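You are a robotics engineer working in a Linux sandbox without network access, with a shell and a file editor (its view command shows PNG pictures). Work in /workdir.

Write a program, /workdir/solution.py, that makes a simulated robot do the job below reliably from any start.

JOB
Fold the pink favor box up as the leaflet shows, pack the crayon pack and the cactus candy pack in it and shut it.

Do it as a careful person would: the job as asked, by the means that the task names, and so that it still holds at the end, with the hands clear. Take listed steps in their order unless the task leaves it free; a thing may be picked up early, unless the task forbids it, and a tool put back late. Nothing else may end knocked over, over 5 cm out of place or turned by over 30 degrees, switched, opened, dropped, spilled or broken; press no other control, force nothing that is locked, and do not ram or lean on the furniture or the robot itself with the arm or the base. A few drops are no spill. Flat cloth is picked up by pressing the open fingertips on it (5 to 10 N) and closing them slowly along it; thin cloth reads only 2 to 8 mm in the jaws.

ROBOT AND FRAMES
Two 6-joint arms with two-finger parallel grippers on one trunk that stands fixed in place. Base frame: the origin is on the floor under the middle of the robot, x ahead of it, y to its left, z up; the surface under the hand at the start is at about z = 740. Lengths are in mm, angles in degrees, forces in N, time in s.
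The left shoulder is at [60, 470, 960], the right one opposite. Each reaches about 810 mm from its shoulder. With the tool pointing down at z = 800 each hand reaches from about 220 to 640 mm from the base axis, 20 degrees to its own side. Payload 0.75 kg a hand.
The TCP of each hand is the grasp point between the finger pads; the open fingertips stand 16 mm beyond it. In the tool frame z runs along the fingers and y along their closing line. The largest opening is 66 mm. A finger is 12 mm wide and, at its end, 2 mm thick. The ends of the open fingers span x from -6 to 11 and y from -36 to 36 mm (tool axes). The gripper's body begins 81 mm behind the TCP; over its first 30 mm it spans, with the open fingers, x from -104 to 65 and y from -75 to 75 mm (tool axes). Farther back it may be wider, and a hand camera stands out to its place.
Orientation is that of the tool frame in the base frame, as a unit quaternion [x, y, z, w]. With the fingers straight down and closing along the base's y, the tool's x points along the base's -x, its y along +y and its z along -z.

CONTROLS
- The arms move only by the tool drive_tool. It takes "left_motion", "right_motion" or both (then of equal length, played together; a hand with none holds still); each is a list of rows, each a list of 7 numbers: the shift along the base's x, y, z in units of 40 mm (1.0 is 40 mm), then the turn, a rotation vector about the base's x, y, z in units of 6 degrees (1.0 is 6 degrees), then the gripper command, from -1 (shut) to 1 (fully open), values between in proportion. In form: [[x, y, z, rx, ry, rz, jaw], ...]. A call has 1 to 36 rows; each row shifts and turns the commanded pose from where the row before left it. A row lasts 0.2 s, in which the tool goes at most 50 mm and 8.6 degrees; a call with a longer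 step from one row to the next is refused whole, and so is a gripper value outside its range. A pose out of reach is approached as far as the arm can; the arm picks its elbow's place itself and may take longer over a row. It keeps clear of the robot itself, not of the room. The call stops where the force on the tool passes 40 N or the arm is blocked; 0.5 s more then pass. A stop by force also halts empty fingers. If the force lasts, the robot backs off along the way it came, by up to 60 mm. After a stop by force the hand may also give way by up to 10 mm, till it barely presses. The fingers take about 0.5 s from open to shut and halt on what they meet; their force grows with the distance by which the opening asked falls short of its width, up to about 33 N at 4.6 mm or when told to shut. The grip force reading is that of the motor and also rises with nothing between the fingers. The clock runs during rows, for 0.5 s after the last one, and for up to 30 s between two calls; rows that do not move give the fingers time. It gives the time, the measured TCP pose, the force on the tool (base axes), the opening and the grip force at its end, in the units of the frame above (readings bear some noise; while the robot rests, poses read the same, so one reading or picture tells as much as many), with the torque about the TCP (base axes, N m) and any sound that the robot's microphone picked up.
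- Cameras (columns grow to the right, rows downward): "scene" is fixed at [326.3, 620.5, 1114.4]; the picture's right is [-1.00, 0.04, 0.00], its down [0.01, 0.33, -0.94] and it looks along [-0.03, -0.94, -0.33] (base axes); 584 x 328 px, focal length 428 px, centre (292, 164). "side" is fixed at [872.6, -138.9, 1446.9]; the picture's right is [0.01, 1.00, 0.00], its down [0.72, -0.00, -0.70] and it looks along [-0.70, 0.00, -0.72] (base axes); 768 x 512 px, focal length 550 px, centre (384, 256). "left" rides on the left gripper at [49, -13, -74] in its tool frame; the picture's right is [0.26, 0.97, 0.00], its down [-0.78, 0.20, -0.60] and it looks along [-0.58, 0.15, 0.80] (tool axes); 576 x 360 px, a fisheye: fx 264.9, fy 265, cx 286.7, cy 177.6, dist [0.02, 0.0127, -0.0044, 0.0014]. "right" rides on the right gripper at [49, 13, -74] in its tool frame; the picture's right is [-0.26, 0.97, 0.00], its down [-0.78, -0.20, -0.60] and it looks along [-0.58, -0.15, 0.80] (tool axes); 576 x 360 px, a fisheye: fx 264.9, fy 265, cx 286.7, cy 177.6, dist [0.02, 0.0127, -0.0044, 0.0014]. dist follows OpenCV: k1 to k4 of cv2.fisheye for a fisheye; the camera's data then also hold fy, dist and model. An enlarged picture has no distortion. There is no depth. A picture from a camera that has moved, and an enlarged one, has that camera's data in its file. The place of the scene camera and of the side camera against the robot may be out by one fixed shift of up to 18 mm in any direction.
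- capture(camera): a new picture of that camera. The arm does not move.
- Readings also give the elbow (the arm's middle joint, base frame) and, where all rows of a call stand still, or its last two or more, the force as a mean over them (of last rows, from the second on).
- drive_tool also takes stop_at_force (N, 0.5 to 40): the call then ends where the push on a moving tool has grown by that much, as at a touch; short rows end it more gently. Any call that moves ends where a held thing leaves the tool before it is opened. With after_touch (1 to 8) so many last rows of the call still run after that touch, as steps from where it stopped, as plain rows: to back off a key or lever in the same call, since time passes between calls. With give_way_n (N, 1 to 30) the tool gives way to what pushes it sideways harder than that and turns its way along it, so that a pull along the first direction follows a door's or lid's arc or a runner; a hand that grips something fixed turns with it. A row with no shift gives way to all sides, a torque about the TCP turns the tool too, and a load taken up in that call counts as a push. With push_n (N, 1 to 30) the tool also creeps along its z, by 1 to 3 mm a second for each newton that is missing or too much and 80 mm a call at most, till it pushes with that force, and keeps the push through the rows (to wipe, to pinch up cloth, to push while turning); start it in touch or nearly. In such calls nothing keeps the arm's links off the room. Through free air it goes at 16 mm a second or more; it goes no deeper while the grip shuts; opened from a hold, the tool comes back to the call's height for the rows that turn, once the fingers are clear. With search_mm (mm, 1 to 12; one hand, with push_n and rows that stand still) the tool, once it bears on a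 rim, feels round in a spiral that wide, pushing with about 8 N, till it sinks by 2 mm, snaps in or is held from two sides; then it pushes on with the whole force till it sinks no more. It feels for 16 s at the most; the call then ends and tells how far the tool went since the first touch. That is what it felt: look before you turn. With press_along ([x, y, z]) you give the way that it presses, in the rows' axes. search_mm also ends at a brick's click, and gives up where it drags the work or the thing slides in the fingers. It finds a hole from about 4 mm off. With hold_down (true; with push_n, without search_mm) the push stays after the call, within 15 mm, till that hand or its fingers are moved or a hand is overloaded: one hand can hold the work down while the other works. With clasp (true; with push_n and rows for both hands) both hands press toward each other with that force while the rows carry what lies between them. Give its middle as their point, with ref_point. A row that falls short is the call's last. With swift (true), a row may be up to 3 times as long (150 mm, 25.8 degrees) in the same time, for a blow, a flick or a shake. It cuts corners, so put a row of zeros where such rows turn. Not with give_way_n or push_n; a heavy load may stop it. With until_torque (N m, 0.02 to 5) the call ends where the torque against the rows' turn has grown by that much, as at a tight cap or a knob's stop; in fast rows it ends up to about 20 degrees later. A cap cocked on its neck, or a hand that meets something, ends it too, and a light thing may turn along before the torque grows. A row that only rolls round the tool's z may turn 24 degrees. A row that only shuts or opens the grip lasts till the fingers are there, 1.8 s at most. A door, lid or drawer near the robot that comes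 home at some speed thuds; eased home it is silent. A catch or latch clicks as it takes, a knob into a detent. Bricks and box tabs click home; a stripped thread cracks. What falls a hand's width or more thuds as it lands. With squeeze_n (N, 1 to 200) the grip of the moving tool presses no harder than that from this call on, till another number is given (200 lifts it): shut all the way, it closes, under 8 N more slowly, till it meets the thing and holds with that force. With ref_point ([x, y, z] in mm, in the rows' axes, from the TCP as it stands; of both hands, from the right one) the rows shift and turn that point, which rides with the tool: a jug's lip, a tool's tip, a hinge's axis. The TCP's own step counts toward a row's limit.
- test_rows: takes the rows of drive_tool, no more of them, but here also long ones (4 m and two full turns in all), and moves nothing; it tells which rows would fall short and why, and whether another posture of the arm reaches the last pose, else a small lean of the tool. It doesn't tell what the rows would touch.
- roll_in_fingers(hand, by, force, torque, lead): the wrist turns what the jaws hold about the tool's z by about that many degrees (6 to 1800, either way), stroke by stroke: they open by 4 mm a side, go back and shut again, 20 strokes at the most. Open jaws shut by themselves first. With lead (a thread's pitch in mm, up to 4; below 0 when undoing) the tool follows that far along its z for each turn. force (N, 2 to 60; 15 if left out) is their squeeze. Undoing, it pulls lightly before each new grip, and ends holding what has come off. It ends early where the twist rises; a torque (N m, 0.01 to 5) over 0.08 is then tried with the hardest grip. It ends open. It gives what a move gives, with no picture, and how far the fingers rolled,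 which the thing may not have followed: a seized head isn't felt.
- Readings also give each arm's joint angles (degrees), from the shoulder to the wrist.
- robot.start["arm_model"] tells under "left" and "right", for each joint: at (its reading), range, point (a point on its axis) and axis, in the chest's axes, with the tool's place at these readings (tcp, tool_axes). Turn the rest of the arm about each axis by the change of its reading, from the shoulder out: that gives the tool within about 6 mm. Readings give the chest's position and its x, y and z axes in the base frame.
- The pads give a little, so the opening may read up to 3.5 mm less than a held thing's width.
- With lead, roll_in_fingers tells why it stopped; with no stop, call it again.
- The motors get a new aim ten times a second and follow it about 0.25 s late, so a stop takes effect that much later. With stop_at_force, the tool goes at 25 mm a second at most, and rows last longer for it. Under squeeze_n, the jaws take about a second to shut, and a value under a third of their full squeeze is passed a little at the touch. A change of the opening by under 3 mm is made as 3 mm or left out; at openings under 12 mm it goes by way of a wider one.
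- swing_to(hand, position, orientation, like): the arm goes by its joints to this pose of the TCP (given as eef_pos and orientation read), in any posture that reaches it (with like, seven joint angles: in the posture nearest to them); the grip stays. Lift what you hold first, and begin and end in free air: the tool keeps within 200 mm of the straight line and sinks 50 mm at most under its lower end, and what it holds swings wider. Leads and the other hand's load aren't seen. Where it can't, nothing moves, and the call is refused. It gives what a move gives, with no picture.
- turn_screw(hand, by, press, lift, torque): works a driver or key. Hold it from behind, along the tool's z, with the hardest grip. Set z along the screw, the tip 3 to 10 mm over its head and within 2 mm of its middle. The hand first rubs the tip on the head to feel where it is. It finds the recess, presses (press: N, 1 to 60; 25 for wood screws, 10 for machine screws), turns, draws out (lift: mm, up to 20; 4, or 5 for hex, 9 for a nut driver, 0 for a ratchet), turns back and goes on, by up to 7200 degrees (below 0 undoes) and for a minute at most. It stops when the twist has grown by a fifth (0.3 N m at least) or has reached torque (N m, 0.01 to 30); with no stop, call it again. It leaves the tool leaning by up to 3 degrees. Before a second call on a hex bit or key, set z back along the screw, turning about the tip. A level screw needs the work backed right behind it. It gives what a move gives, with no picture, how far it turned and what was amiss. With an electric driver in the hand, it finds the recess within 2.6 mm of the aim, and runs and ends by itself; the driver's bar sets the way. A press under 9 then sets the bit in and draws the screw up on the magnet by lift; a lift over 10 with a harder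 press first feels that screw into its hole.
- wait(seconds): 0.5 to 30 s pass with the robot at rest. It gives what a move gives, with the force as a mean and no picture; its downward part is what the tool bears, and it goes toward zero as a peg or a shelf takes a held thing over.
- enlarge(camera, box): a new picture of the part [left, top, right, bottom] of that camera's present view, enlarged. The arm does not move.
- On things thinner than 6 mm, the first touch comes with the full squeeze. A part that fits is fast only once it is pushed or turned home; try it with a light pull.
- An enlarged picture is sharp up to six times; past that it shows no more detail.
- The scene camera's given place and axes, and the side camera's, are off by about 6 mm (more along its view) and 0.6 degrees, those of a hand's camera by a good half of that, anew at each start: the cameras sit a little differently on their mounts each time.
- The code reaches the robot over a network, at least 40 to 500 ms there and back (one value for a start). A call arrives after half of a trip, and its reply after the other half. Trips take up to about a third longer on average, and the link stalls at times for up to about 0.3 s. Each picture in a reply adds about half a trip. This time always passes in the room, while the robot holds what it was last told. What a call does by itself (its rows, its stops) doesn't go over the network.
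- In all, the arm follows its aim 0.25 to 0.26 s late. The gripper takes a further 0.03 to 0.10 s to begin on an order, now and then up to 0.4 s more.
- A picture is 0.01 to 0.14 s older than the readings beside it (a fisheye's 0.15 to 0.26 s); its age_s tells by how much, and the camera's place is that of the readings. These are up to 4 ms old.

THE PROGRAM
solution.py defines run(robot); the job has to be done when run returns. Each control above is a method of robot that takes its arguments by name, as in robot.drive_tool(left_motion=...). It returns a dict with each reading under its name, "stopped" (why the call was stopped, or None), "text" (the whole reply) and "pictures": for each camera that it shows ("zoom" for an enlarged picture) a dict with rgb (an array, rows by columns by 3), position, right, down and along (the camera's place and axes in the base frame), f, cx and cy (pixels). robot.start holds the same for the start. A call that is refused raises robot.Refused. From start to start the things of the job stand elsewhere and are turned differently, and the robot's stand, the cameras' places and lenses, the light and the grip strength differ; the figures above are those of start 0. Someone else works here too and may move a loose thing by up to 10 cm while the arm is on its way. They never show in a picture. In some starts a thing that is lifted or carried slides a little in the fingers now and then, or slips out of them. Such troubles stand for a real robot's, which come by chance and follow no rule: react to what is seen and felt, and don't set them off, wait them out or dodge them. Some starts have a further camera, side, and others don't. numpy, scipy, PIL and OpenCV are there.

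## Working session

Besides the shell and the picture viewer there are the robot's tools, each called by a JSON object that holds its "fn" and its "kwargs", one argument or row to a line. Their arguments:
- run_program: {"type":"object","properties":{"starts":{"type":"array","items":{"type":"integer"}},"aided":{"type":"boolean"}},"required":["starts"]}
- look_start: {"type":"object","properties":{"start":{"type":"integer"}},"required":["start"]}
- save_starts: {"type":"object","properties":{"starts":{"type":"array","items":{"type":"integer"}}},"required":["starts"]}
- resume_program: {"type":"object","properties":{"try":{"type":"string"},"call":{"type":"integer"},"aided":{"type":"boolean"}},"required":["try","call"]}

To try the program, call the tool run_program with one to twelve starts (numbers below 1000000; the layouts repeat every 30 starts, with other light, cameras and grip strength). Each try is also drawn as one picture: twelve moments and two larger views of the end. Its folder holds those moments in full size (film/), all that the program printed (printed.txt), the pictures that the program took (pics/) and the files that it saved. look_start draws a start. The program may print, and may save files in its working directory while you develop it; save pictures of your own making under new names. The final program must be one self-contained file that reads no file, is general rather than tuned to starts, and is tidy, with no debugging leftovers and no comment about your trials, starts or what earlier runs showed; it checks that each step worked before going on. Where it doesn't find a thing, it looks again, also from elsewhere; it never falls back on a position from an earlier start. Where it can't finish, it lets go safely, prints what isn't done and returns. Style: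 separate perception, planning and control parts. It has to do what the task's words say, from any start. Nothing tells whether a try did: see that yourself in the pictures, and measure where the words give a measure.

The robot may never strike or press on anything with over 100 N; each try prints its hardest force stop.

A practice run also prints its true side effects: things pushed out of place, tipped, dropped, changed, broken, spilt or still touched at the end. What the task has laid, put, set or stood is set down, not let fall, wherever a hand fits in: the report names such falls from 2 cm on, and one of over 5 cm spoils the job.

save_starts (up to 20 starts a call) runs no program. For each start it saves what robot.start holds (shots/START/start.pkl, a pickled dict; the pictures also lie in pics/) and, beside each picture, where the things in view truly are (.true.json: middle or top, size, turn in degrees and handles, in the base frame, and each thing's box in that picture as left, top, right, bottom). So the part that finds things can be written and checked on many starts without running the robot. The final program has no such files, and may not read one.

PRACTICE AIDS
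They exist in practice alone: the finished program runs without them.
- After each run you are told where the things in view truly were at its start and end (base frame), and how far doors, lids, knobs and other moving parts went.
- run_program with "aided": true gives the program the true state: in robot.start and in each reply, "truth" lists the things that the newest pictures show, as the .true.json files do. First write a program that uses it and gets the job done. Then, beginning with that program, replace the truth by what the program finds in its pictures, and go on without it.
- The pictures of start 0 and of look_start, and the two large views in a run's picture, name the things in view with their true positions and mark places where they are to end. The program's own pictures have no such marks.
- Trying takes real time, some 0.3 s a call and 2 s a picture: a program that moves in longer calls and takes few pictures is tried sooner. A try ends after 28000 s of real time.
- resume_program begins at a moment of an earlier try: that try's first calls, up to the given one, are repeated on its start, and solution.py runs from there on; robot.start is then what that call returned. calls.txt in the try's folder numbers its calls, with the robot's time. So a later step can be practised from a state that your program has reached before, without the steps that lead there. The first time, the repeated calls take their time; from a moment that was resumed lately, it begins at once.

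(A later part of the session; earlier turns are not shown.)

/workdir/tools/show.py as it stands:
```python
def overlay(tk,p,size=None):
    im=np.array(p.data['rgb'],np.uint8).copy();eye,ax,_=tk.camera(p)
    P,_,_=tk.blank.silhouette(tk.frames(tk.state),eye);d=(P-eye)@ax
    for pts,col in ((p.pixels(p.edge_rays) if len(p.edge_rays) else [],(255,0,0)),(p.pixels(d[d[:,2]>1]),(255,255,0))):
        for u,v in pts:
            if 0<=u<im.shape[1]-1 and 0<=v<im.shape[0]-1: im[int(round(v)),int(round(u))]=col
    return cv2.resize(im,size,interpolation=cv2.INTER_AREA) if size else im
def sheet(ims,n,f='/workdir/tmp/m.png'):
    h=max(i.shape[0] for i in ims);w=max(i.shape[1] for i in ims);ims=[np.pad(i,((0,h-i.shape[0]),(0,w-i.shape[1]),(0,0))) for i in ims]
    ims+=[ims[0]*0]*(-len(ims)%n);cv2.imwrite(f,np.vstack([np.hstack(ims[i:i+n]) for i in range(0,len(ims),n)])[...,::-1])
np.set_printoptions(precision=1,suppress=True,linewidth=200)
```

```bash
cd /workdir && cat src/c_control.py
```

```text
# =============================================================================
# Control
# =============================================================================

class Setback(Exception):
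    """A step did not go as planned."""


class Key:
    """A waypoint for the middle of a hand's fingertips. What is left out stays as it is.

    `force` is a push to be kept up, `rows` a fixed duration; with `swing` the
    wrist turns by its joints and not by the shortest way.
    """

    def __init__(self, hand, position=None, axes=None, opening=None, speed=150, force=None, rows=None, swing=False):
        self.hand, self.position, self.axes, self.opening, self.force = hand, position, axes, opening, force
        self.speed, self.rows, self.swing = speed, rows, swing


class Arm:
    """Turns true fingertip poses into rows, making up for the joints' errors, friction and softness."""

    STIFFNESS = np.array([120, 330, 300, 30, 55, 20.0])  # N m per radian
    WORTH_TRIMMING = np.array([0.07, 0.07, 0.1, 0.4, 0.25, 0.6])

    def __init__(self, hand, reply, tracker):
        self.hand, self.tracker = hand, tracker
        self.sent_opening, self.pressing = OPEN, False
        self.heading = np.zeros(6)
        # How far the command leads the reading: friction and sag of each joint, and an offset of the pose.
        self.lag = np.r_[0.15, 0.9, 0.5, 0.15, 0.2, 0.15, 0, -0.07, 0, 0, 0, 0, np.zeros(6)]
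        self.lag_covariance = np.diag(np.r_[0.1, 0.25, 0.2, 0.1, 0.1, 0.1, 0, 0.04, 0.06, 0.3, 0.3, 0, [0] * 6] ** 2)
        self.read(reply)
        self.restart()

    def read(self, reply):
        tool = Rotation.from_quat(reply[self.hand + "_orientation"]).as_matrix()
        self.joints = arm_joints(self.hand, reply[self.hand + "_eef_pos"] + TIP * tool[:, 2], tool,
                                 np.delete(reply[self.hand + "_joint angles"], 2))
        self.width = reply[self.hand + "_grip_width"]
        self.load = np.linalg.norm(reply[self.hand + "_contact_force"])

    def restart(self):
        """Take the measured pose as the commanded one, as the robot does after a stop."""
        self.sent = self._tcp(self.joints)
        self.stay()
        self.lag[12:], self.lag_covariance[12:], self.lag_covariance[:, 12:] = 0, 0, 0
        self.lag_covariance[12:, 12:] = np.diag([12, 12, 25, 0.4, 0.4, 0.4])

    def stay(self):
        """Drop the rows that were not sent and aim at where the hand is."""
        self.command, self.opening, self.target = self.sent, self.sent_opening, self.joints
        self.force, self.residue = np.zeros(3), np.zeros(6)

    def confirm(self, rows):
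        for row in np.array(rows):
            self.sent, self.sent_opening = self._advance(self.sent, row), (row[6] + 1) * OPEN / 2

    @staticmethod
    def _advance(pose, row):
        return pose[0] + 40 * row[:3], rotation(6 * row[3:6]) @ pose[1]

    def _tcp(self, joints):
        tip, tool = arm_chain(self.hand, joints)[:2]
        return tip - TIP * tool[:, 2], tool

    def _error(self, joints):
        return self.tracker.joint_error(self.hand, joints, self.heading)

    def aim(self):
        return arm_chain(self.hand, self.target + self._error(self.target))[:2]

    def pose(self):
        return arm_chain(self.hand, self.joints + self._error(self.joints))[:2]

    def miss(self):
        return self.pose()[0] - self.aim()[0]

    def _swing(self, start, tool, end, end_tool):
        """Tool axes along a straight way on which the wrist's joints turn evenly."""
        first, last = arm_joints(self.hand, start, tool), arm_joints(self.hand, end, end_tool)
        count = int(np.abs(last - first).max() / 15) + 1
        for share in np.arange(1, count + 1) / count:
            joints = first + (last - first) * share
            for _ in range(4):
                tip, _, axes, places = arm_chain(self.hand, joints)
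                slope = np.cross(axes[:3], tip - places[:3])
                miss = start + (end - start) * share - tip
                joints[:3] += np.degrees(np.linalg.solve(slope @ slope.T + 400 * np.eye(3), slope @ miss))
            yield share, arm_chain(self.hand, joints)[1]

    def path(self, keys):
        """One pose for each row of a smooth way through the keys."""
        position, tool = self.aim()
        times, values, tools = [0.0], [np.r_[position, self.opening, self.force]], [tool]
        for key in keys:
            start, end = values[-1], values[-1].copy()
            for part, value in ((slice(0, 3), key.position), (3, key.opening), (slice(4, 7), key.force)):
                if value is not None:
                    end[part] = value
            end_tool = tools[-1] if key.axes is None else key.axes
            for share, tool in list(self._swing(start[:3], tools[-1], end[:3], end_tool)) if key.swing else [(1, end_tool)]:
                step = start + (end - start) * share - values[-1]
                times.append(times[-1] + (key.rows or max(
                    0.02, np.linalg.norm(step[:3]) / (0.2 * key.speed), abs(step[3]) / 20,
                    np.linalg.norm(step[4:]) / 14, np.linalg.norm(rotation_vector(tool @ tools[-1].T)) / 7)))
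                values.append(values[-1] + step)
                tools.append(tool)
        pace = np.ones(int(np.ceil(times[-1] + 2.6)))
        pace[0], pace[-3:] = 0.5, (0.55, 0.27, 0.08)
        poses = []
        for time in np.cumsum(pace) / pace.sum() * times[-1]:
            i = min(np.searchsorted(times, time), len(times) - 1) - 1
            share = (time - times[i]) / (times[i + 1] - times[i])
            poses.append((values[i] + (values[i + 1] - values[i]) * share,
                          rotation(rotation_vector(tools[i + 1] @ tools[i].T) * share) @ tools[i]))
        return poses

    def row(self, values, tool):
        """The row that leads to the next pose of a path."""
        joints = arm_joints(self.hand, values[:3], tool, self.target)
        nearly = joints - self._error(self.target)
        step = joints - self._error(nearly) - self.target
        self.heading = np.clip(self.heading + step / 0.15, -1, 1)
        self.residue *= np.exp(-np.abs(step).max() / 12)
        self.target, self.opening, self.force = joints - self._error(nearly), values[3], values[4:]
        self.pressing = self.force.any()
        tip, _, axes, places = arm_chain(self.hand, joints)
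        flex = np.degrees(np.cross(axes, tip - places) @ self.force / 1000 / self.STIFFNESS)
        lead = self.lag[:6] * self.heading + self.lag[6:12] * gravity_torque(self.hand, joints) + self.residue
        position, tool = self._tcp(np.clip(self.target + lead + flex, JOINT_LOW + 2, JOINT_HIGH - 2))
        shift = np.round((position + self.lag[12:15] - self.command[0]) / 40, 2)
        turn = np.round(rotation_vector(rotation(self.lag[15:]) @ tool @ self.command[1].T) / 6, 2)
        row = np.r_[shift, turn, np.clip(2 * self.opening / OPEN - 1, -1, 1)]
        self.command = self._advance(self.command, row)
        return row

    def learn(self):
        """Update the lag from where the arm has come to rest in free air."""
        position, tool = self._tcp(self.joints)
        axes, places = arm_chain(self.hand, self.joints)[2:]
        slope = np.r_[np.radians(np.cross(axes, position - places)).T, axes.T]
        lead = np.r_[self.command[0] - position, rotation_vector(self.command[1] @ tool.T)]
        design = np.c_[slope * self.heading, slope * gravity_torque(self.hand, self.joints), np.eye(6)]
        noise = slope @ np.diag(np.square([0.15, 0.4, 0.3, 0.6, 0.6, 0.6])) @ slope.T + 0.05 * np.eye(6)
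        cross = self.lag_covariance @ design.T
        gain = cross @ np.linalg.inv(design @ cross + noise)
        self.lag += gain @ (lead - design @ self.lag)
        self.lag_covariance -= gain @ cross.T
        self.residue = np.linalg.solve(slope.T @ slope + 0.01 * np.eye(6), slope.T @ (lead - design @ self.lag))

    def trim(self):
        """Turn round the joints that have gone too far."""
        miss = self.target - self.joints
        back = (np.abs(miss) > self.WORTH_TRIMMING) & (np.sign(miss) != self.heading)
        self.heading[back], self.residue[back] = np.sign(miss[back]), 0


class Driver:
    """Moves both arms and takes pictures."""

    ROWS_PER_CALL = 36
    HARMLESS = r"held thing|body; short by 1?\d\.\d mm"  # card has slid in the jaws, or a hand has grazed the base's margin

    def __init__(self, robot, tracker):
        self.robot = robot
        self.arms = {hand: Arm(hand, robot.start, tracker) for hand in SIDE}
        self.scene = Picture("scene", robot.start["pictures"]["scene"])
        self.heard = ""

    def _rows(self, paths):
        """Rows along the paths, and for each row the number of its pose."""
        rows, numbers = {hand: [] for hand in paths}, []
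        for i in range(max(map(len, paths.values()))):
            step = {hand: self.arms[hand].row(*path[min(i, len(path) - 1)]) for hand, path in paths.items()}
            parts = 1 + int(max(max(np.linalg.norm(r[:3]) / 1.2, np.linalg.norm(r[3:6]) / 1.39) for r in step.values()))
            numbers += [i] * parts
            for hand, row in step.items():
                for part in np.diff(np.round(np.linspace(np.zeros(6), row[:6], parts + 1), 2), axis=0):
                    rows[hand].append(np.round(np.r_[part, row[6]], 2).tolist())
        return rows, numbers

    def _send(self, rows, options):
        """Play one call's rows; returns how many were played, and why not all of them."""
        try:
            reply = self.robot.drive_tool(**{hand + "_motion": rows[hand] for hand in rows}, **options)
        except self.robot.Refused as refusal:
            return 0, f"a move was refused: {refusal}"
        self.heard += str(reply.get("heard") or "")
        short = {hand: f"{name} in {reply[name]}" for hand in SIDE for name in reply if f"{hand} hand out of reach" in name}
        reason = reply["stopped"] or "; ".join(short.values())
        last = re.search(r"row (\d+)", reason)
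        played = int(last.group(1)) if last else self.ROWS_PER_CALL
        for hand, arm in self.arms.items():
            arm.read(reply)
            arm.confirm(rows.get(hand, [])[:played])
            if reply["stopped"] or hand in short:
                arm.restart()
        return played, reason

    def _play(self, paths, options, stops=3):
        """Follow the paths, and take them up again after a few stops that do no harm."""
        rows, numbers = self._rows(paths)
        holds = {hand: arm.path([Key(hand)]) for hand, arm in self.arms.items() if hand not in paths}
        for first in range(0, len(numbers), self.ROWS_PER_CALL):
            played, reason = self._send({hand: rows[hand][first:][:self.ROWS_PER_CALL] for hand in rows}, options)
            if reason:
                for hand in paths:
                    self.arms[hand].stay()
                if not stops:
                    raise Setback(reason)
                done = numbers[min(first + played, len(numbers)) - 1]
                rest = {**holds, **{hand: path[done + 1:] + 3 * path[-1:] for hand, path in paths.items()}}
                if not re.search(self.HARMLESS, reason):
                    self._play(self._ease(rest, reason), options, stops - 1)
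                self._play(rest, options, stops - 1)
                return

    def _ease(self, paths, reason):
        """Lighten the push of an overloaded hand, and return gentle ways back to the paths."""
        pushing = [hand for hand in SIDE if f"({hand} hand): the force" in reason and paths[hand][0][0][4:].any()]
        if not pushing:
            raise Setback(reason)
        for hand in pushing:
            paths[hand] = [(np.r_[values[:4], 0.7 * values[4:]], tool) for values, tool in paths[hand]]
        return {hand: self.arms[hand].path([Key(hand, values[:3], tool, speed=60), Key(hand, force=values[4:])])
                for hand, ((values, tool), *_) in paths.items()}

    def move(self, *keys, free=False, exact=False, **options):
        """Move the hands through their keys. With `free` they end in free air; `exact` then trims the miss."""
        hands = [hand for hand in SIDE if any(key.hand == hand for key in keys)]
        self._play({hand: self.arms[hand].path([key for key in keys if key.hand == hand]) for hand in hands}, options)
        for hand in hands if free or exact else []:
            self.arms[hand].learn()
        off = [hand for hand in hands if exact and np.linalg.norm(self.arms[hand].miss()) > 2]
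        if off:
            for hand in off:
                self.arms[hand].trim()
            self.move(*map(Key, off))

    def press(self, hands, force, height=2 * HALF_CARD):
        """Lower the fingertips onto a level surface and keep pressing on it."""
        arms, keys = [self.arms[hand] for hand in hands], []
        for arm in arms:
            position, tool = arm.aim()
            position[2] = TABLE + height + abs(tool[2, 1]) * arm.opening / 2 + 5 * abs(tool[2, 0])
            keys += [Key(arm.hand, position, speed=50), Key(arm.hand, rows=1), Key(arm.hand, force=-force * UP)]
        self.move(*keys)
        keys = [Key(arm.hand, arm.aim()[0] + arm.miss() * UP, speed=50) for arm in arms if arm.miss()[2] < -3]
        if keys:
            self.move(*keys)

    def picture(self, hand, data=None):
        arm = self.arms[hand]
        return Picture(hand, data or self.robot.capture(camera=hand)["pictures"][hand],
                       (arm.joints.copy(), arm.heading.copy()))

    def scene_picture(self, point, radius):
        """The scene camera's view of what lies within `radius` of a point."""
        ray = (point - self.scene.position) @ self.scene.axes
        middle, half = self.scene.pixels(ray[None])[0], radius * self.scene.focal * (1, 0.7) / ray[2]
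        size = np.array(self.scene.table.shape[::-1])
        box = np.r_[np.clip(middle - half, 0, size - 40), np.clip(middle + half, 40, size)]
        return Picture("scene", self.robot.enlarge(camera="scene", box=box.astype(int).tolist())["pictures"]["zoom"])
```

```bash
cd /workdir && sed -n 1,400p src/d_planning.py
```

```text
# =============================================================================
# Planning
# =============================================================================

BACKWARD, OUTWARD, INWARD = (1, 0, 0), (0, 1, 0), (0, -1, 0)


class Hand:
    """Makes one hand's waypoints. Places are (toward the lid, outward, up) in the box's frame."""

    def __init__(self, arm, tracker):
        self.arm, self.tracker = arm, tracker
        self.name, self.side = arm.hand, SIDE[arm.hand]

    def vector(self, shift):
        return rot_z(self.tracker.place()[2]) @ (np.array(shift) * (1, self.side, 1))

    def point(self, place):
        return np.r_[self.tracker.place()[:2], TABLE] + self.vector(place)

    def to(self, *pose, **more):
        return Key(self.name, *pose, **more)

    def at(self, place, lean=None, opening=None, speed=150, **more):
        axes = lean and rot_z(self.tracker.place()[2]) @ attitude(self.name, *lean)
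        return self.to(self.point(place), axes, opening, speed, **more)

    def by(self, shift, speed=150, **more):
        return self.to(self.arm.aim()[0] + self.vector(shift), speed=speed, **more)

    def aside(self, lean=(20, 0, 90)):
        x, y, _ = self.tracker.place()
        return self.to((np.clip(x - 10, 330, 390), y + 190 * self.side, TABLE + 115), attitude(self.name, *lean), OPEN, swing=True)

    def jaws(self, opening):
        return self.to(opening=opening)

    def push(self, force, **more):
        return self.to(force=-force * UP, **more)

    def pause(self, seconds):
        return self.to(rows=seconds / 0.2)

    def lift_off(self, height):
        """Ease off a push, rise straight up and open."""
        position = self.arm.pose()[0]
        return [self.to(position, force=0), self.to(position + 20 * UP, rows=1.5), self.to(position + height * UP, opening=OPEN)]

    def finger(self, place, lean, opening, other, speed=50, **more):
        """One fingertip at a place, with the second one toward `other`."""
        key = self.at(place, lean, opening, speed, **more)
        key.position += key.axes[:, 1] * np.sign(key.axes[:, 1] @ self.vector(other)) * opening / 2
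        return key

    def astride(self, angle, radius, out, back, up=0.52, speed=50, opening=OPEN, hinge=FLOOR_U, roll=None):
        """Jaws round the side edge of a panel that stands at `angle`, with the lower finger behind it."""
        roll = roll or min(angle, 105)
        body = self.vector((back, np.sqrt(1 - back ** 2 - up ** 2), up))
        normal = self.vector((-sin(roll), 0, cos(roll)))
        jaws = unit(normal - body * (normal @ body))
        place = self.point((hinge + radius * cos(angle), out, HALF_CARD + radius * sin(angle)))
        axes = np.c_[self.side * np.cross(jaws, body), -self.side * jaws, -body]
        return self.to(place + jaws * opening / 2 - HALF_CARD * normal, axes, opening, speed)

    def turned(self, key, place, angle):
        """A key carried along with a panel that folds toward the front about a crease at `place`."""
        hinge, turn = self.point(place), rotation(-self.side * angle * self.vector(OUTWARD))
        key.position, key.axes = hinge + turn @ (key.position - hinge), turn @ key.axes
        return key

    def with_lid(self, key, angle):
        """A key for the upright lid, carried along as the lid is lowered by `angle`."""
        return self.turned(key, (FLOOR_U, 0, HALF_CARD + WALL), angle)


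class Job:
    """The steps of the job. Each one checks its result, raises Setback if it is amiss, and can be done again."""

    PARKING = np.array([500.0, 385.0])
    WORKPLACE = np.array([372.0, 0.0, 0.0])
    HOLDING = (20, 0, -90)

    def __init__(self, robot):
        self.tracker = Tracker()
        self.driver = Driver(robot, self.tracker)
        self.hands = {name: Hand(arm, self.tracker) for name, arm in self.driver.arms.items()}
        self.left, self.right = self.both = self.hands["left"], self.hands["right"]
        self.stand = np.zeros((0, 2))
        self.packs = {}

    def steps(self):
        left, right = self.both
        return [("find the blank and the packs", self.survey),
                ("make room round the blank", self.make_room),
                ("lay the blank straight", self.straighten),
                ("lift the lid's edge", self.pry_wing),
                ("crease the front and the back wall", self.crease_walls),
                ("fold the front wall up", self.fold_front),
                ("fold the left ears in", self.fold_ears, left, right),
                ("fold the right ears in", self.fold_ears, right, left),
                ("roll the left wall in and lock it", self.lock_side, left, self.close_left_side),
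                ("roll the right wall in and lock it", self.lock_side, right, self.close_right_side),
                ("pack the crayons", self.pack, "crayon pack"),
                ("pack the candy", self.pack, "candy pack"),
                ("fold the lid's wings in", self.fold_wings),
                ("shut the lid", self.shut_lid)]

    # ---- shared moves

    def move(self, *keys, **options):
        self.driver.move(*keys, **options)

    def fold(self, name):
        return self.tracker.fold(name)

    def look(self, folds=None, slide=4.0):
        """Bring what is known up to date; `folds` are the angles that should have changed."""
        self.tracker.expect(folds or {})
        pictures = [self.driver.picture(hand) for hand in SIDE]
        pictures.append(self.driver.scene_picture(self.left.point((40, 0, 50)), 300))
        if self.tracker.update(pictures, slide)[1] < GOOD_FIT:
            raise Setback("the box does not look as it should")
        return pictures

    def approach(self, plan, folds=None):
        """Go through the planned keys, look from there, and follow the box if it isn't where it was."""
        self.move(*plan(), free=True)
        for _ in range(3):
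            self.look(folds)
            keys, folds = {key.hand: key for key in plan()}.values(), None
            off = max(np.linalg.norm(key.position - self.hands[key.hand].arm.aim()[0]) for key in keys)
            if off > 30:
                raise Setback("the box has been moved")
            self.move(*keys, exact=True)
            if off < 8:
                return

    def room(self, keys):
        return min(room(key.hand, key.position, key.axes, self.stand) for key in keys)

    def easiest(self, options):
        """The first list of keys that leaves the arm room, or else the one with the most room."""
        return max(options, key=lambda keys: min(self.room(keys), 0))

    def withdraw(self, hand):
        """Put down a pack, let go, draw the fingers out along their length and go aside."""
        if hand.arm.width - hand.arm.opening > 35:
            self.move(hand.to(np.r_[hand.arm.aim()[0][:2], TABLE + 80]), hand.at((-25, 50, 80)), hand.at((-25, 240, 80)),
                      hand.at((-25, 240, 6), speed=80))
        position, axes = hand.arm.aim()
        back = position - 70 * axes[:, 2]
        high = np.r_[back[:2], max(back[2], TABLE + 130)]
        self.move(hand.push(0), hand.jaws(np.clip(hand.arm.width + 12, 38, OPEN)))
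        self.move(hand.to(back, speed=70), hand.to(high), hand.to(hand.aside().position + 15 * UP), hand.aside(),
                  free=True, squeeze_n=200)

    def back_off(self):
        """Withdraw both hands; one that holds the box goes last."""
        for hand in sorted(self.both, key=lambda hand: hand.arm.width - hand.arm.opening > 1.2 or hand.arm.pressing):
            self.withdraw(hand)

    def recover(self):
        """After a setback, get clear and find out how the box is now."""
        self.back_off()
        self.look({name: angle for name, angle in self.tracker.folds().items()
                   if angle > 4 or not name.endswith(("top", "inner"))}, slide=20)

    def astray(self):
        return (np.abs(self.tracker.place() - self.WORKPLACE - (8, 0, 0)) > (28, 40, 13)).any()

    def bring_back(self, hand, yaw=0):
        """Carry the box to the workplace, with the hand that grips it."""
        position, axes = hand.arm.aim()
        (x, y, _), turn = self.WORKPLACE, rot_z(yaw - self.tracker.place()[2])
        self.move(hand.to((x, y, TABLE) + turn @ (position - hand.point((0, 0, 0))), turn @ axes, speed=50))
        self.tracker.expect_place(x, y, yaw)
        self.look()

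    # ---- finding things

    def survey(self):
        pictures = [self.driver.picture(hand) for hand in SIDE]
        unsighted = {p.camera for p in pictures if not self.tracker.sight_fingers(p)}
        self.tracker.find_blank(pictures + [self.driver.scene])
        self.tracker.update(pictures + [self.driver.scene], 1)
        x, y, _ = self.tracker.place()
        for out, height, lean in ((170, 240, (0, 0, 0)), (115, 110, (15, 0, -90)), (170, 90, (50, 0, 0)),
                                  (130, 90, (30, 0, 90)), (140, 120, (0, 0, 180, -8))):
            self.move(*[hand.to((np.clip(x, 330, 360), y / 2 + hand.side * out, TABLE + height),
                                attitude(hand.name, *lean), OPEN, swing=True) for hand in self.both], free=True)
            views = self.look(slide=0.3)
            unsighted = {p.camera for p in views if p.camera in unsighted and not self.tracker.sight_fingers(p)}
            pictures += views
        self.stand = np.vstack([find_stand(self.tracker, picture) for picture in pictures[:4]])
        for name in PACKS:
            self.spot(name, pictures, 30)

    def spot(self, name, pictures, tolerance):
        """Note where a pack is, if one of the pictures shows it whole."""
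        seen = [pack for pack in (find_pack(self.tracker, p, name) for p in pictures) if pack and pack[2] < tolerance]
        if seen:
            self.packs[name] = min(seen, key=lambda pack: pack[2])[:2]
        return bool(seen)

    def search(self, name):
        """Look for a pack from several places above its side of the table."""
        hand = self.hands[PACKS[name][0]]
        for x, out, turn in ((400, 330, 180), (340, 330, 0), (420, 120, 0), (380, 120, 180), (350, 480, 90), (520, 380, 90)):
            self.move(hand.to((x, hand.side * out, TABLE + 240), attitude(hand.name, 0, 0, turn), OPEN, swing=True), free=True)
            if self.spot(name, [self.driver.picture(hand.name)], 30):
                return
        raise Setback(f"the {name} is not to be seen")

    # ---- packs

    def pick(self, name, goal, goal_headings, pitches):
        """Grip a pack so that it can be set down at `goal`, and return the key for that."""
        hand = self.hands[PACKS[name][0]]

        def wrist_travel(keys):
            return np.abs(np.diff([hand.arm.joints[5]] + [arm_joints(k.hand, k.position, k.axes)[5] for k in keys])).sum()

        def plan(middle, heading):
            options = []
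            for pitch in pitches:
                lean = attitude(hand.name, 0, 0, 180, pitch)
                options += sorted(([hand.to(np.r_[middle, TABLE + 7], rot_z(heading + flip) @ lean, speed=80),
                                    hand.to(np.r_[goal, TABLE + 7], rot_z(turned) @ lean)]
                                   for flip in (0, 180) for turned in goal_headings), key=wrist_travel)
            return self.easiest(options)

        near = False
        for _ in range(12):
            if name not in self.packs:
                self.search(name)
            expected = self.packs.pop(name)
            grip = plan(*expected)[0]
            if self.room([grip]) < -6:
                self.draw_out(name, expected[0])
                near = False
                continue
            above = grip.position + grip.axes @ ((4, 0, -30) if near else (20, 0, -100))
            self.move(hand.to(above, grip.axes, OPEN, swing=True), free=True, exact=near)
            seen = self.spot(name, [self.driver.picture(hand.name)], 16)
            off = np.linalg.norm(self.packs[name][0] - expected[0]) if seen else np.inf
            if near and off < 6:
                grip, goal = plan(*self.packs[name])
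                self.move(grip, hand.pause(0.2), hand.to(opening=0, rows=0.01), hand.pause(1), squeeze_n=7)
                self.check_grip(name)
                return goal
            if near and not seen:
                self.packs[name] = expected
            near = off < 30
        raise Setback(f"the {name} could not be made out")

    def draw_out(self, name, middle):
        """Press on a pack that lies where it can't be gripped, and draw it toward the open table."""
        hand = self.hands[PACKS[name][0]]
        top = np.r_[middle, TABLE + PACKS[name][3]]
        way = 70 * unit(np.r_[(420, 370 * hand.side) - middle, 0])
        axes = self.easiest([[hand.to(top - 15 * UP, attitude(hand.name, 0, back, turn))]
                             for back in (0, 15, -15, 30, -30) for turn in (0, 90, 180)])[0].axes
        self.move(hand.to(top + 60 * UP, axes, 0, swing=True), hand.to(top + 12 * UP), exact=True)
        self.driver.press([hand.name], 7, PACKS[name][3])
        self.move(hand.to(hand.arm.aim()[0] + way, speed=50))
        self.move(*hand.lift_off(70), free=True)

    def check_grip(self, name):
        hand, _, width, _ = PACKS[name]
        if not -6 < self.hands[hand].arm.width - width < 3:
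            raise Setback(f"the {name} is not in the fingers")

    def make_room(self):
        for name, (side, length, width, _) in PACKS.items():
            hand = self.hands[side]
            if name not in self.packs:
                self.search(name)
            middle, heading = self.packs[name]
            if hand.side * middle[1] - (length * abs(sin(heading)) + width * abs(cos(heading))) / 2 > 325:
                continue
            place = self.PARKING * (1, hand.side)
            goal = self.pick(name, place, (30 * hand.side, 210 * hand.side), (0, 15, -15, 30, -30))
            self.move(hand.by((0, 0, 15), 60), hand.to(goal.position + 15 * UP, goal.axes, swing=True), free=True)
            self.check_grip(name)
            self.move(hand.to(goal.position - UP, speed=40), hand.pause(0.2), hand.jaws(OPEN))
            self.move(hand.to(goal.position + 70 * UP), hand.aside(), squeeze_n=200)
            self.packs[name] = place, 30 * hand.side

    # ---- the flat blank

    def straighten(self):
        foot = np.sort(np.r_[self.stand[np.abs(self.stand[:, 1]) < 90, 0], [700] * 11])[10]
        self.slide(np.array([np.clip(foot - 276, 285, 316), 5, 0]))

    def slide(self, goal, slack=1.0):
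        """Press on both side walls and draw the blank to a place (x, y, yaw)."""
        def way(hand):
            start, options = self.tracker.place(), []
            rows = max(np.abs((goal - start) / (60, 60, 30)).max(), 0.5)
            for u, out, back in product((0, 35, 82), (6, 14, 22, 30), (0, 10, 20)):
                options.append([hand.to((x, y, TABLE) + rot_z(yaw) @ (u, 115 * hand.side, 0),
                                        attitude(hand.name, out, back, -hand.side * yaw), rows=rows)
                                for x, y, yaw in np.linspace(start, goal, 7)])
            return self.easiest(options)

        def above(height, opening, **more):
            return [hand.to(key.position + height * UP, key.axes, opening, **more)
                    for hand in self.both for key in way(hand)[:1]]

        for attempt in range(6):
            if np.abs((goal - self.tracker.place()) / (7, 15, 4)).max() < slack + attempt / 10:
                return
            if attempt == 0:
                self.approach(lambda: above(60, OPEN, swing=True))
            self.move(*above(20, 0), *above(12, 0), free=True)
            self.driver.press(SIDE, 12)
            keys = way(self.left) + way(self.right)
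            for key in keys:
                key.position[2] = self.hands[key.hand].arm.aim()[0][2]
            strain = np.array([hand.arm.miss() for hand in self.both])
            self.move(*keys)
            lags = np.clip(strain - [hand.arm.miss() for hand in self.both], -12, 12)
            self.move(*[hand.to(hand.arm.aim()[0] + (lag[0], lags[:, 1].mean(), 0), speed=50)
                        for hand, lag in zip(self.both, lags)])
            self.move(*[key for hand in self.both for key in hand.lift_off(58)], free=True)
            self.tracker.expect_place(*goal)
            self.look()
        raise Setback("the blank does not follow the fingers")

    def pry_wing(self):
        """Draw the right wing's edge against a fingertip that stands on the table, and raise it with that finger."""
        left, right = self.both
        u, edge, span = 178, 122.6, 46
        if self.fold("right wing") > 7:
            return
        self.approach(lambda: [right.finger((u, edge + 6, 45), (10,), OPEN, INWARD, 150, swing=True),
                               left.at((u, 60, 45), (35, 0, 90), OPEN, swing=True)])
        self.move(right.finger((u, edge + 6, 10), (10,), OPEN, INWARD, 120), left.at((u, 60, 12)), exact=True)
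        self.driver.press(["right"], 10, 0)
        self.driver.press(["left"], 14)
        sunk = right.arm.miss()[2]
        self.move(left.by((0, -18, 0), 30), right.pause(0.6), right.by((0, -6, sunk), rows=1, force=0))
        self.move(*[right.by((0, -6 - span * (1 - cos(a)), sunk + 1.3 * span * sin(a)), 25) for a in range(0, 46, 5)])
        self.move(right.by((0, 35, 5), 60), right.by((-10, 55, 40)),
                  left.pause(0.2), left.push(0), left.by((0, 0, 50)), free=True)
        self.look({"right wing": 14})
        if self.fold("right wing") < 7:
            raise Setback("the wing lies flat")

    def crease_walls(self):
        """Lift the lid twice: with the front wall held down, then with the floor held down."""
        left, right = self.both
        holding = (0, 0, 180, 15)
        self.move(left.at((-40, 20, 70), (10, 0, 135), OPEN, swing=True),
                  right.finger((172, 160, 60), (56,), OPEN, INWARD, 150, swing=True), free=True)
        self.approach(lambda: [left.at((-69, -30, 40), holding), right.finger((172, 140, 25), (56,), OPEN, INWARD, 100)])
        self.move(left.at((-69, -30, 12)), right.finger((172, 132, 5), (56,), OPEN, INWARD, 60), exact=True)
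        self.driver.press(["left"], 19)
        self.move(*[right.finger(place, (56,), OPEN, INWARD, 40) for place in ((172, 90, 5), (170, 62, 10))])
        self.move(*[right.astride(angle, 222, 60, back, speed=90, hinge=-FLOOR_U)
                    for angle, back in ((10, 0.1), (25, 0.2), (40, 0.3), (55, 0.35))], right.pause(1))
        self.move(*[right.astride(angle, 222, 60, back, speed=110, hinge=-FLOOR_U)
                    for angle, back in ((40, 0.3), (25, 0.2), (10, 0.15))])
        u = max(-32, 272 - self.tracker.place()[0])
        self.move(left.push(0), left.by((0, 0, 45)), left.at((u, 10, 55), (20, 0, 110), 40),
                  left.at((u, 10, 15), (25, 0, 90)), free=True)
        self.driver.press(["left"], 20)
        self.move(*[right.astride(*pose, speed=70) for pose in
                    ((45, 95, 58, 0.35), (70, 75, 55, 0.4), (85, 55, 50, 0.4), (80 - 0.7 * u, 47, 50, 0.4))], right.pause(1))
        self.move(right.astride(70, 55, 62, 0.35, 0.4, 80), right.astride(38, 65, 64, 0.35, 0.42, 80))
        self.move(left.push(0), left.by((0, 0, 50)), left.at((-20, 130, 70), opening=OPEN),
                  right.astride(38, 70, 160, 0.35, 0.42, 100), right.at((0, 170, 80), (25, 0, 40)), free=True)
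        self.look({"front": 16, "back": 38, "lid": 0}, slide=10)
        if self.fold("front") < 10 or self.fold("back") < 26:
            raise Setback("the walls are not creased")

    # ---- walls and ears

    def fold_front(self):
        """Hook the front wall far over the floor and keep it there, so that it springs back to upright."""
        left, right = self.both
        lean = (0, -10, -90)

        def edge(angle):
            return left.finger(outer_face("front", 54.2, -26, {"front": angle}) + (14, 0, -12), lean, OPEN, BACKWARD, 30)

        def face(angle, opening, speed=50):
            return left.finger(outer_face("front", 44, -26, {"front": angle}),
                               (min(25, 0.6 * (angle - 50)), -10, -90), opening, BACKWARD, speed)

        self.slide(self.WORKPLACE)
        self.move(left.finger((-100, 60, 70), lean, OPEN, BACKWARD, 150, swing=True),
                  right.at((20, 80, 70), (37, 0, 90), OPEN, swing=True), free=True)
        self.approach(lambda: [left.finger((-117, 26, 40), lean, OPEN, BACKWARD, 150), right.at((28, 60, 40))])
        self.move(left.finger((-115, 26, 6), lean, OPEN, BACKWARD, 100), right.at((28, 44, 12), opening=36), exact=True)
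        self.driver.press(["right"], 18)
        self.move(*map(edge, (19, 25, 30, 40, 50)))
        self.move(*[face(*step) for step in ((73, 60), (88, 50), (105, 40), (125, 35), (136, 30))], face(150, 30, 20))
```

```bash
cd /workdir && sed -n 400,760p src/d_planning.py
```

```text
        self.move(*[face(*step) for step in ((73, 60), (88, 50), (105, 40), (125, 35), (136, 30))], face(150, 30, 20))
        for angle in (156, 160, 163, 166):
            if left.arm.pose()[0][2] > TABLE + 27 and max(left.arm.load, right.arm.load) < 30:
                self.move(face(angle, 30, 15))
        self.move(left.pause(5))
        self.move(*[face(angle, 45, speed) for angle, speed in ((150, 70), (120, 70), (95, 40), (70, 30))],
                  left.finger((-75, 56, 80), (25, -10, -90), 45, BACKWARD, 100))
        self.move(left.at((-60, 128, 95), opening=OPEN),
                  right.push(0), right.at((25, 75, 70)), right.at((-10, 150, 90), (25, 0, 90), OPEN), free=True)
        self.look({"front": 87, "left front ear": -12, "right front ear": -12})
        if self.fold("front") < 81:
            raise Setback("the front wall does not stand")

    def hold_floor(self, hand):
        """Press the floor down, with a finger that keeps the front wall from tipping inward."""
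        self.move(hand.at((-19, 30, 65), opening=26), hand.at((-22, 12, 10)), free=True)
        self.driver.press([hand.name], 20)

    def reach_in(self, hand):
        self.approach(lambda: [hand.aside(self.HOLDING), hand.at((-25, 42, 115), self.HOLDING)])

    def fold_ears(self, hand, helper):
        """Sweep and pinch the front ear, then scoop the back ear over."""
        front_ear, back_ear = f"{hand.name} front ear", f"{hand.name} back ear"

        def front(along, out, inside, opening, speed, pitch=-12):
            place = outer_face("front", along, -out, {"front": self.fold("front")}, -HALF_CARD - inside)
            return hand.at(place, (8, 0, -90, pitch), opening, speed)

        def back(angle, along=36, gap=0, speed=50, **more):
            place = outer_face("left back ear", along, -28 - max(gap, 0) / 2, {"back": self.fold("back"), "left back ear": angle}, gap)
            return hand.finger(place, (50, 0, 0, -20), OPEN, INWARD, speed, **more)

        self.slide(self.WORKPLACE, 2.5)
        self.move(hand.aside((8, 0, -90, -12)), helper.aside(self.HOLDING), free=True)
        self.approach(lambda: [front(80, 128, -20, OPEN, 150), helper.at((-10, 42, 90), self.HOLDING, OPEN)])
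        self.hold_floor(helper)
        if self.fold(front_ear) < 70:
            self.move(front(65, 74, -22, 0, 120, -8), front(27, 74, -22, 0, 100, -8), front(22, 116, -20, 0, 80, -8),
                      front(16, 118, 12, 56, 50), front(20, 85, 10, 52, 60), front(22, 54, 6, 42, 60))
            self.move(front(22, 54, 8, 6, 50), hand.pause(0.2))
            if hand.arm.width > 11:
                raise Setback("the ear has jammed")
            self.move(front(22, 56, 24, 40, 50), front(35, 106, 24, 45, 70), front(90, 125, 20, 45, 150))
            self.tracker.expect({front_ear: 91})
        if self.fold(back_ear) < 70:
            self.approach(lambda: [back(0, 75, -55, 150, swing=True), back(0, 66, 12, 80)])
            self.move(back(0, 38, 12), *[back(angle) for angle in (30, 60, 90, 120, 150, 175)], back(175, gap=-5))
            self.move(*[back(angle, speed=80) for angle in (150, 120, 80)], back(70, 80, speed=120))
            self.tracker.expect({back_ear: 91})
        if hand is self.left:
            self.move(helper.push(0), helper.at((-10, 42, 90)), helper.at((-10, 150, 100), opening=OPEN), hand.aside(), free=True)
        self.look()
        if min(self.fold(front_ear), self.fold(back_ear)) < 70:
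            raise Setback("an ear stands out")

    # ---- side walls

    def lock_side(self, hand, close):
        """Roll a side wall in unless it stands, and press on it till its tabs have clicked into the floor."""
        if not self.side_stands(hand):
            close()
            self.look()
        if not self.side_stands(hand):
            raise Setback(f"the {hand.name} wall has sprung open")
        self.move(hand.at((-10, 79, 90), (-5, 0, 90, -8), 0), hand.at((-10, 79, 66)), exact=True)
        self.driver.press([hand.name], 24, 58)
        self.move(hand.push(0), hand.at((-10, 79, 85)), hand.at((-10, 150, 110)), hand.aside(), free=True)
        if self.driver.heard.count("click") < 2:
            raise Setback("the tabs have not clicked")
        self.tracker.expect({f"{hand.name} {part}": 90 for part in ("outer", "top", "inner", "back ear", "front ear")}, 1)
        self.look()

    def side_stands(self, hand):
        return self.fold(f"{hand.name} outer") > 78

    def close_left_side(self):
        """Hold the back wall upright, lift the box by it to get under the left side, and roll that in."""
        left, right = self.both
        if not left.arm.force.any():
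            if self.fold("left outer") < 15:
                self.slide(self.WORKPLACE, 2.5)
            self.move(right.aside(), free=True)
            self.reach_in(left)
            self.hold_floor(left)
        self.approach(lambda: [right.astride(60, 90, 170, 0.4, 0.5, 150), right.astride(24, 68, 160, 0.4, 0.45, 120)])
        try:
            self.grip_back_wall()
            self.raise_side(left, 28, [right.by((0, 0, 22), 40)], [right.by((0, 0, 0), 40), right.push(15)])
            for _ in range(3):
                self.square_front_wall()
                self.square_back_wall()
                if self.roll_side(left):
                    break
        except Setback:
            self.withdraw(left)
            self.look({"left outer": self.fold("left outer"), "back": 87, "right back ear": 170})
            raise
        finally:
            self.release_back_wall()

    def grip_back_wall(self):
        """While the left hand holds the floor, the right one raises the back wall and grips it with its ear."""
        left, right = self.both
        self.move(right.astride(24, 68, 70, 0.4, 0.45, 80), right.astride(60, 52, 70, 0.45, 0.42),
                  right.astride(96, 36, 70, 0.45, 0.42))
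        self.move(right.astride(94, 36, 66, 0.3, 0.42, opening=40), right.astride(92, 36, 58, 0, 0.42, opening=30),
                  right.astride(91, 36, 58, 0, 0.42, opening=6, roll=90), right.jaws(0), right.pause(0.4), left.push(12))
        self.move(left.push(0), left.at((-25, 40, 115)), left.at((-25, 170, 115)), left.aside(), free=True)
        self.look({"back": 87, "right back ear": 170})
        if self.fold("back") < 72 or right.arm.width < 1:
            raise Setback("the back wall is not in the fingers")
        if self.astray():
            self.bring_back(right)

    def square_front_wall(self):
        """Push the front wall upright. It stays nearly so, and the side wall's top can then pass over its ear."""
        left = self.left

        def finger(u, up, speed):
            return left.finger((u, 15, up), self.HOLDING, 36, BACKWARD, speed)

        self.reach_in(left)
        self.move(finger(-82, 75, 150), finger(-82, 44, 80), finger(-52, 44, 40), left.pause(0.4), finger(-70, 46, 25))
        self.move(finger(-75, 100, 150), left.at((-25, 170, 120)), left.aside(), free=True)
        self.tracker.expect({"front": 86}, 3)

    def square_back_wall(self):
        """Turn the grip about the back wall's crease till the wall is nearly upright, so that the side can lean on it."""
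        right = self.right
        for _ in range(2):
            short = np.clip(87.5 - self.fold("back"), -7, 7)
            if abs(short) < 2.5:
                return
            self.move(right.push(6), right.turned(right.to(*right.arm.aim(), rows=3), (FLOOR_U, 0, 0), short), right.push(15))
            self.look({"back": 87})

    def release_back_wall(self):
        """Let go of the back wall; unless the left side keeps it up, it is let down along its arc."""
        right = self.right
        if self.side_stands(self.left):
            angle, away = 84, [right.by((0, 20, 25), 60), right.by((0, 90, 45), 80)]
        else:
            self.reach_in(self.left)
            self.hold_floor(self.left)
            angle, away = 42, [right.astride(*pose) for pose in ((90, 36, 66, 0.3, 0.42), (60, 52, 70, 0.45, 0.42),
                                                                 (26, 68, 70, 0.4, 0.45), (26, 68, 170, 0.4, 0.45, 80))]
        self.move(right.push(0), right.jaws(40), right.pause(0.2), *away, right.at((10, 190, 115)), right.aside(), free=True)
        self.tracker.expect({"back": angle, "right back ear": 110})

    def close_right_side(self):
        """Hold the left wall, push the pried wing back, tip the box to get under the right side, and roll that in."""
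        left, right = self.both
        self.grip_left_wall()
        if self.fold("right outer") < 15:
            self.move(right.at((0, 150, 118), (50,), 0, swing=True), right.at((5, 106, 118)), right.at((74, 106, 118), speed=70),
                      right.pause(0.4), right.at((30, 110, 118)), right.at((15, 160, 110)), free=True)
            self.tracker.expect({"right wing": 0, "lid": -2, "right back ear": 130})
        self.raise_side(right, -5, [self.on_left_wall(9, up=3)], [self.on_left_wall(-1), left.push(15)])
        for _ in range(3):
            if self.roll_side(right):
                break
        self.release_left_wall()

    def on_left_wall(self, tilt, opening=0, up=0):
        place = (-10, 88 + 42 * sin(tilt) - 3 * cos(tilt), 42 * cos(tilt) + 3 * sin(tilt) + up)
        return self.left.at(place, (tilt, 0, 180, -10), opening, 50)

    def grip_left_wall(self):
        left = self.left
        self.approach(lambda: [left.at((-10, 85, 85), (0, 0, 180, -10), OPEN, swing=True)])
        self.move(self.on_left_wall(0, 40), left.jaws(0), left.pause(0.4))
        if self.astray():
            self.bring_back(left)

    def release_left_wall(self):
        left = self.left
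        self.move(left.push(0), left.jaws(40), left.by((0, 0, 50)), left.aside(), free=True)

    def keep_at_workplace(self):
        if self.astray():
            self.grip_left_wall()
            self.release_left_wall()

    def raise_side(self, hand, u, lift, lower):
        def under(angle, radius=95, speed=60, **more):
            place = (u * max(0, 1 - angle / 60), FLOOR_V + radius * cos(angle), max(5, HALF_CARD + radius * sin(angle)))
            return hand.finger(place, (50,), OPEN, INWARD, speed, **more)

        if self.fold(f"{hand.name} outer") > 32:
            self.move(*lower)
            return
        self.approach(lambda: [under(15, 145, 150, swing=True)])
        self.move(under(0, 135, 80), exact=True)
        self.move(*lift)
        self.move(under(0, 92, 50))
        self.move(*lower)
        self.move(*[under(angle) for angle in (15, 30, 50, 70, 85, 98)])
        self.move(under(80, speed=90), under(55, speed=90), under(45, 150, 120))
        self.tracker.expect({f"{hand.name} outer": 44})

    def roll_side(self, hand):
        """Roll a side wall over its ears, pinch it flat and draw it down so that its tabs enter the floor.

        A straight wall is pushed over by one finger; one that is curled already is wrapped by both.
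        """
        outer, top, inner = (f"{hand.name} {part}" for part in ("outer", "top", "inner"))
        curl = self.fold(top) + self.fold(inner)

        def finger(out, up, lean, opening=OPEN, speed=40, **more):
            return hand.finger((0, out, up), (lean, 0, 180, -10), opening, OUTWARD, speed, **more)

        def behind(angle, bend, lean, along, gap=0, speed=40, **more):
            place = outer_face("left inner", along, 0, {"left outer": angle, "left top": max(bend, curl)}, gap)
            return finger(*place[1:], lean, OPEN, speed, **more)

        self.driver.heard = ""
        if curl < 75:
            self.approach(lambda: [behind(42, 2, 8, 45, 40, 150, swing=True), behind(42, 2, 8, 40, 20, 80)], {outer: 44})
            sweep = [behind(60, 5, 14, 30, 12), behind(80, 8, 17, 15, 4), behind(90, 35, 17, 14),
                     behind(90, 70, 12, 15, speed=30), finger(65, 50, 3, speed=30)]
        else:
            self.approach(lambda: [finger(80, 100, 17, speed=120, swing=True)])
            sweep = [finger(66, 57, 17), finger(57, 58, 17), finger(42, 65, 17), finger(25, 68, 17),
                     finger(47, 60, 17, 44), finger(51, 47, 8, 42)]
        self.tracker.expect({top: 30, inner: 40})
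        self.move(*sweep)
        self.move(finger(62, 36, -2, 33), finger(62, 9, -3, 33))
        self.move(finger(85, 10, -3, 0), hand.pause(0.4))
        self.move(hand.pause(0.6), finger(85, 4, -3, 0), hand.push(14, rows=3), squeeze_n=6)
        self.move(hand.push(0), finger(65, 8, -3, 40), finger(65, 65, -3, 40, 100), finger(60, 95, -3, OPEN, 100), squeeze_n=200)
        self.look({outer: 90, top: 82, inner: 98})
        if not self.side_stands(hand):
            self.look({top: 40, inner: 62})
        return self.side_stands(hand)

    # ---- packing

    def pack(self, name):
        """Carry a pack low over the table, lift it over the wall in front of the wing and set it on the floor."""
        hand, width = self.hands[PACKS[name][0]], PACKS[name][2]
        lean = (0, 0, 180, -12)
        self.keep_at_workplace()
        self.pick(name, hand.point((3, 29, 0))[:2], self.tracker.place()[2:], (-12,))
        self.move(hand.by((0, 0, 15), 60), hand.at((-15, 190, 22), lean, swing=True), free=True)
        self.look()
        self.check_grip(name)
        self.move(hand.at((-20, 150, 78), lean), hand.at((-20, 50, 78)), hand.at((3, 29, 78)), exact=True)
        self.check_grip(name)
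        self.move(hand.at((3, 29, 9), speed=80), hand.pause(0.4), hand.jaws(width + 8))
        self.move(hand.at((3, 29, 70)), hand.at((-10, 29, 100), opening=OPEN), free=True, squeeze_n=200)
        pictures = self.look()
        self.move(hand.at((-20, 170, 110)), hand.aside(), free=True)
        if max(area_in_box(self.tracker, picture, name) for picture in pictures) < 1200:
            raise Setback(f"the {name} is not in the box")

    # ---- the lid

    def pinch_wing(self, hand, lean, sweep, height):
        """Sweep a wing round the lid's edge and pinch it against the lid.

        The box turns along in the other hand's grip, so each part of the arc is aimed anew.
        """
        wing = f"{hand.name} wing"

        def finger(u, out, opening, speed=60, up=sweep, **more):
            return hand.with_lid(hand.finger((u, out, up), lean, opening, BACKWARD, speed, **more), self.fold("lid"))

        for _ in range(3):
            closing, pinch = finger(36, 50, 30, up=height), finger(54, 50, 0, up=height)
            if self.fold(wing) > 55:
                self.move(finger(23, 150, 46, 120, swing=True), free=True)
            else:
                self.move(finger(82, 150, 1, 120, swing=True), finger(80, 109, 1, 100), free=True)
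                self.move(finger(50, 108, 20))
                for angle, opening in ((35, 30), (48, 40), (62, 46), (80, 46)):
                    self.move(finger(FLOOR_U - 33 * sin(angle), 75 + 33 * cos(angle), opening))
                    self.look({wing: angle}, slide=10)
            self.move(finger(23, 72, 46), finger(27, 59, 40), closing)
            self.move(pinch, hand.pause(0.4))
            if 3.8 < hand.arm.width < 9:
                return
            self.move(hand.jaws(40), hand.by((0, 110, 10), 80), free=True)
            self.look({wing: 45}, slide=10)
        raise Setback("the wing was not caught")

    def fold_wings(self):
        """Each hand holds the lid while the other folds a wing; the left one keeps its pinch."""
        left, right = self.both
        if self.fold("right wing") < 30:
            self.keep_at_workplace()
        self.approach(lambda: [left.at((56, 170, 120), (70, 0, -90), OPEN, swing=True),
                               right.at((40, 185, 125), (70, 0, 90), OPEN, swing=True)])
        if self.fold("left wing") > 55:
            self.move(right.at((0, 130, 60), (40,), 0, swing=True), right.at((0, 94, 35), speed=60), free=True)
            self.pinch_wing(left, (70, 0, -90), 122, 128)
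        else:
            self.move(left.at((56, 150, 116), opening=50), left.at((56.5, 48, 116), speed=90), left.jaws(0), left.pause(0.4),
                      right.at((80, 170, 120), opening=0))
            if not 0.8 < left.arm.width < 4:
                raise Setback("the lid is not in the fingers")
            self.pinch_wing(right, (70, 0, 90), 116, 116)
            self.move(left.jaws(40), left.by((0, 105, 0)), free=True)
            self.look({"right wing": 170}, slide=10)
            self.pinch_wing(left, (70, 0, -90), 122, 128)
            self.move(right.by((-10, 2, 0), 60, opening=50), right.by((-14, 50, 12), 80, opening=OPEN))
        self.move(right.at((40, 150, 145), opening=OPEN), free=True)
        self.look({"right wing": 100, "left wing": 170}, slide=10)

    def shut_lid(self):
        """Tilt the lid, bend its flap under, lower it so that the flap dips behind the front wall, and press it down."""
        left, right = self.both

        def lid(angle, **more):
            return left.with_lid(left.at((54, 50, 128), (70, 0, -90), 0, 70, **more), angle)

        def tuck(u, up, pitch=-15, speed=60, **more):
            return right.finger((u, -15, up), (12, 0, -90, pitch), OPEN, BACKWARD, speed, **more)

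        if left.arm.opening > 0:
            self.fold_wings()
        self.bring_back(left, -7)
        self.move(*map(lid, np.linspace(self.fold("lid"), 48, 5)[1:]), right.at((0, 160, 190)))
        self.look({"lid": 48})
        self.move(tuck(-48, 185, -5, 150, swing=True), tuck(-53, 158, -10), free=True)
        self.move(tuck(-62, 125), tuck(-60, 95), tuck(-50, 75), tuck(-20, 80))
        self.move(tuck(-30, 70, rows=3), tuck(-40, 60, rows=3), lid(58, rows=3), lid(68, rows=3))
        self.move(tuck(-66, 72), tuck(-70, 110), free=True)
        self.look({"lid": 68, "tuck": 103}, slide=10)
        if self.fold("tuck") < 80:
            raise Setback("the flap is not behind the front wall")
        self.move(right.at((-30, 0, 125)), right.at((-30, 0, 115), (0, 0, -90), 0), right.at((-30, 0, 86), speed=60))
        position, axes = left.arm.aim()
        self.move(left.jaws(16), left.pause(0.2), left.to(position - 80 * axes[:, 2], speed=70))
        self.move(right.at((-30, 0, 60), speed=40), right.push(15), right.pause(1))
        self.move(right.push(0), right.at((-30, 25, 120)), right.at((-30, 150, 130)), right.aside(), left.aside(), free=True)
        self.look({"lid": 90, "tuck": 90, "left wing": 100})
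        if self.fold("lid") < 82:
            raise Setback("the lid does not stay shut")


def run(robot):
    job = Job(robot)
    steps, setbacks = job.steps(), []
    while steps and len(setbacks) < 5:
        _, step, *arguments = steps[0]
        try:
            if setbacks:
                job.recover()
            step(*arguments)
            steps, setbacks = steps[1:], []
        except Setback as setback:
            setbacks.append(setback)
    if steps:
        with suppress(Setback):
            job.back_off()
        print(f"Gave up, as {setbacks[-1]}. Not done: {'; '.join(step[0] for step in steps)}.")
```

```bash
cd /workdir && cat tools/ld.py; python3 - <<'E'
import cv2, numpy as np
ims=[cv2.imread(f'runs/068_start65/pics/{n}_right.png') for n in ('042','045','048','051')]
cv2.imwrite('tmp/v.png', np.vstack([np.hstack(ims[:2]),np.hstack(ims[2:])]))
E
```

```text
import os,glob,pickle,sys,time
os.environ['OMP_NUM_THREADS']='1'
exec(compile(''.join(open(f).read() for f in sorted(glob.glob('/workdir/src/*.py'))),'sol','exec'));exec(open('/workdir/tools/show.py').read())
def look(f):
    r=pickle.load(open(f,'rb'));tk=Tracker();tk.__dict__.update(r['before'])
    return r,tk,[Picture(c,dict(d,rgb=cv2.imdecode(d['png'],1)),p) for c,d,p in r['pics']]
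```

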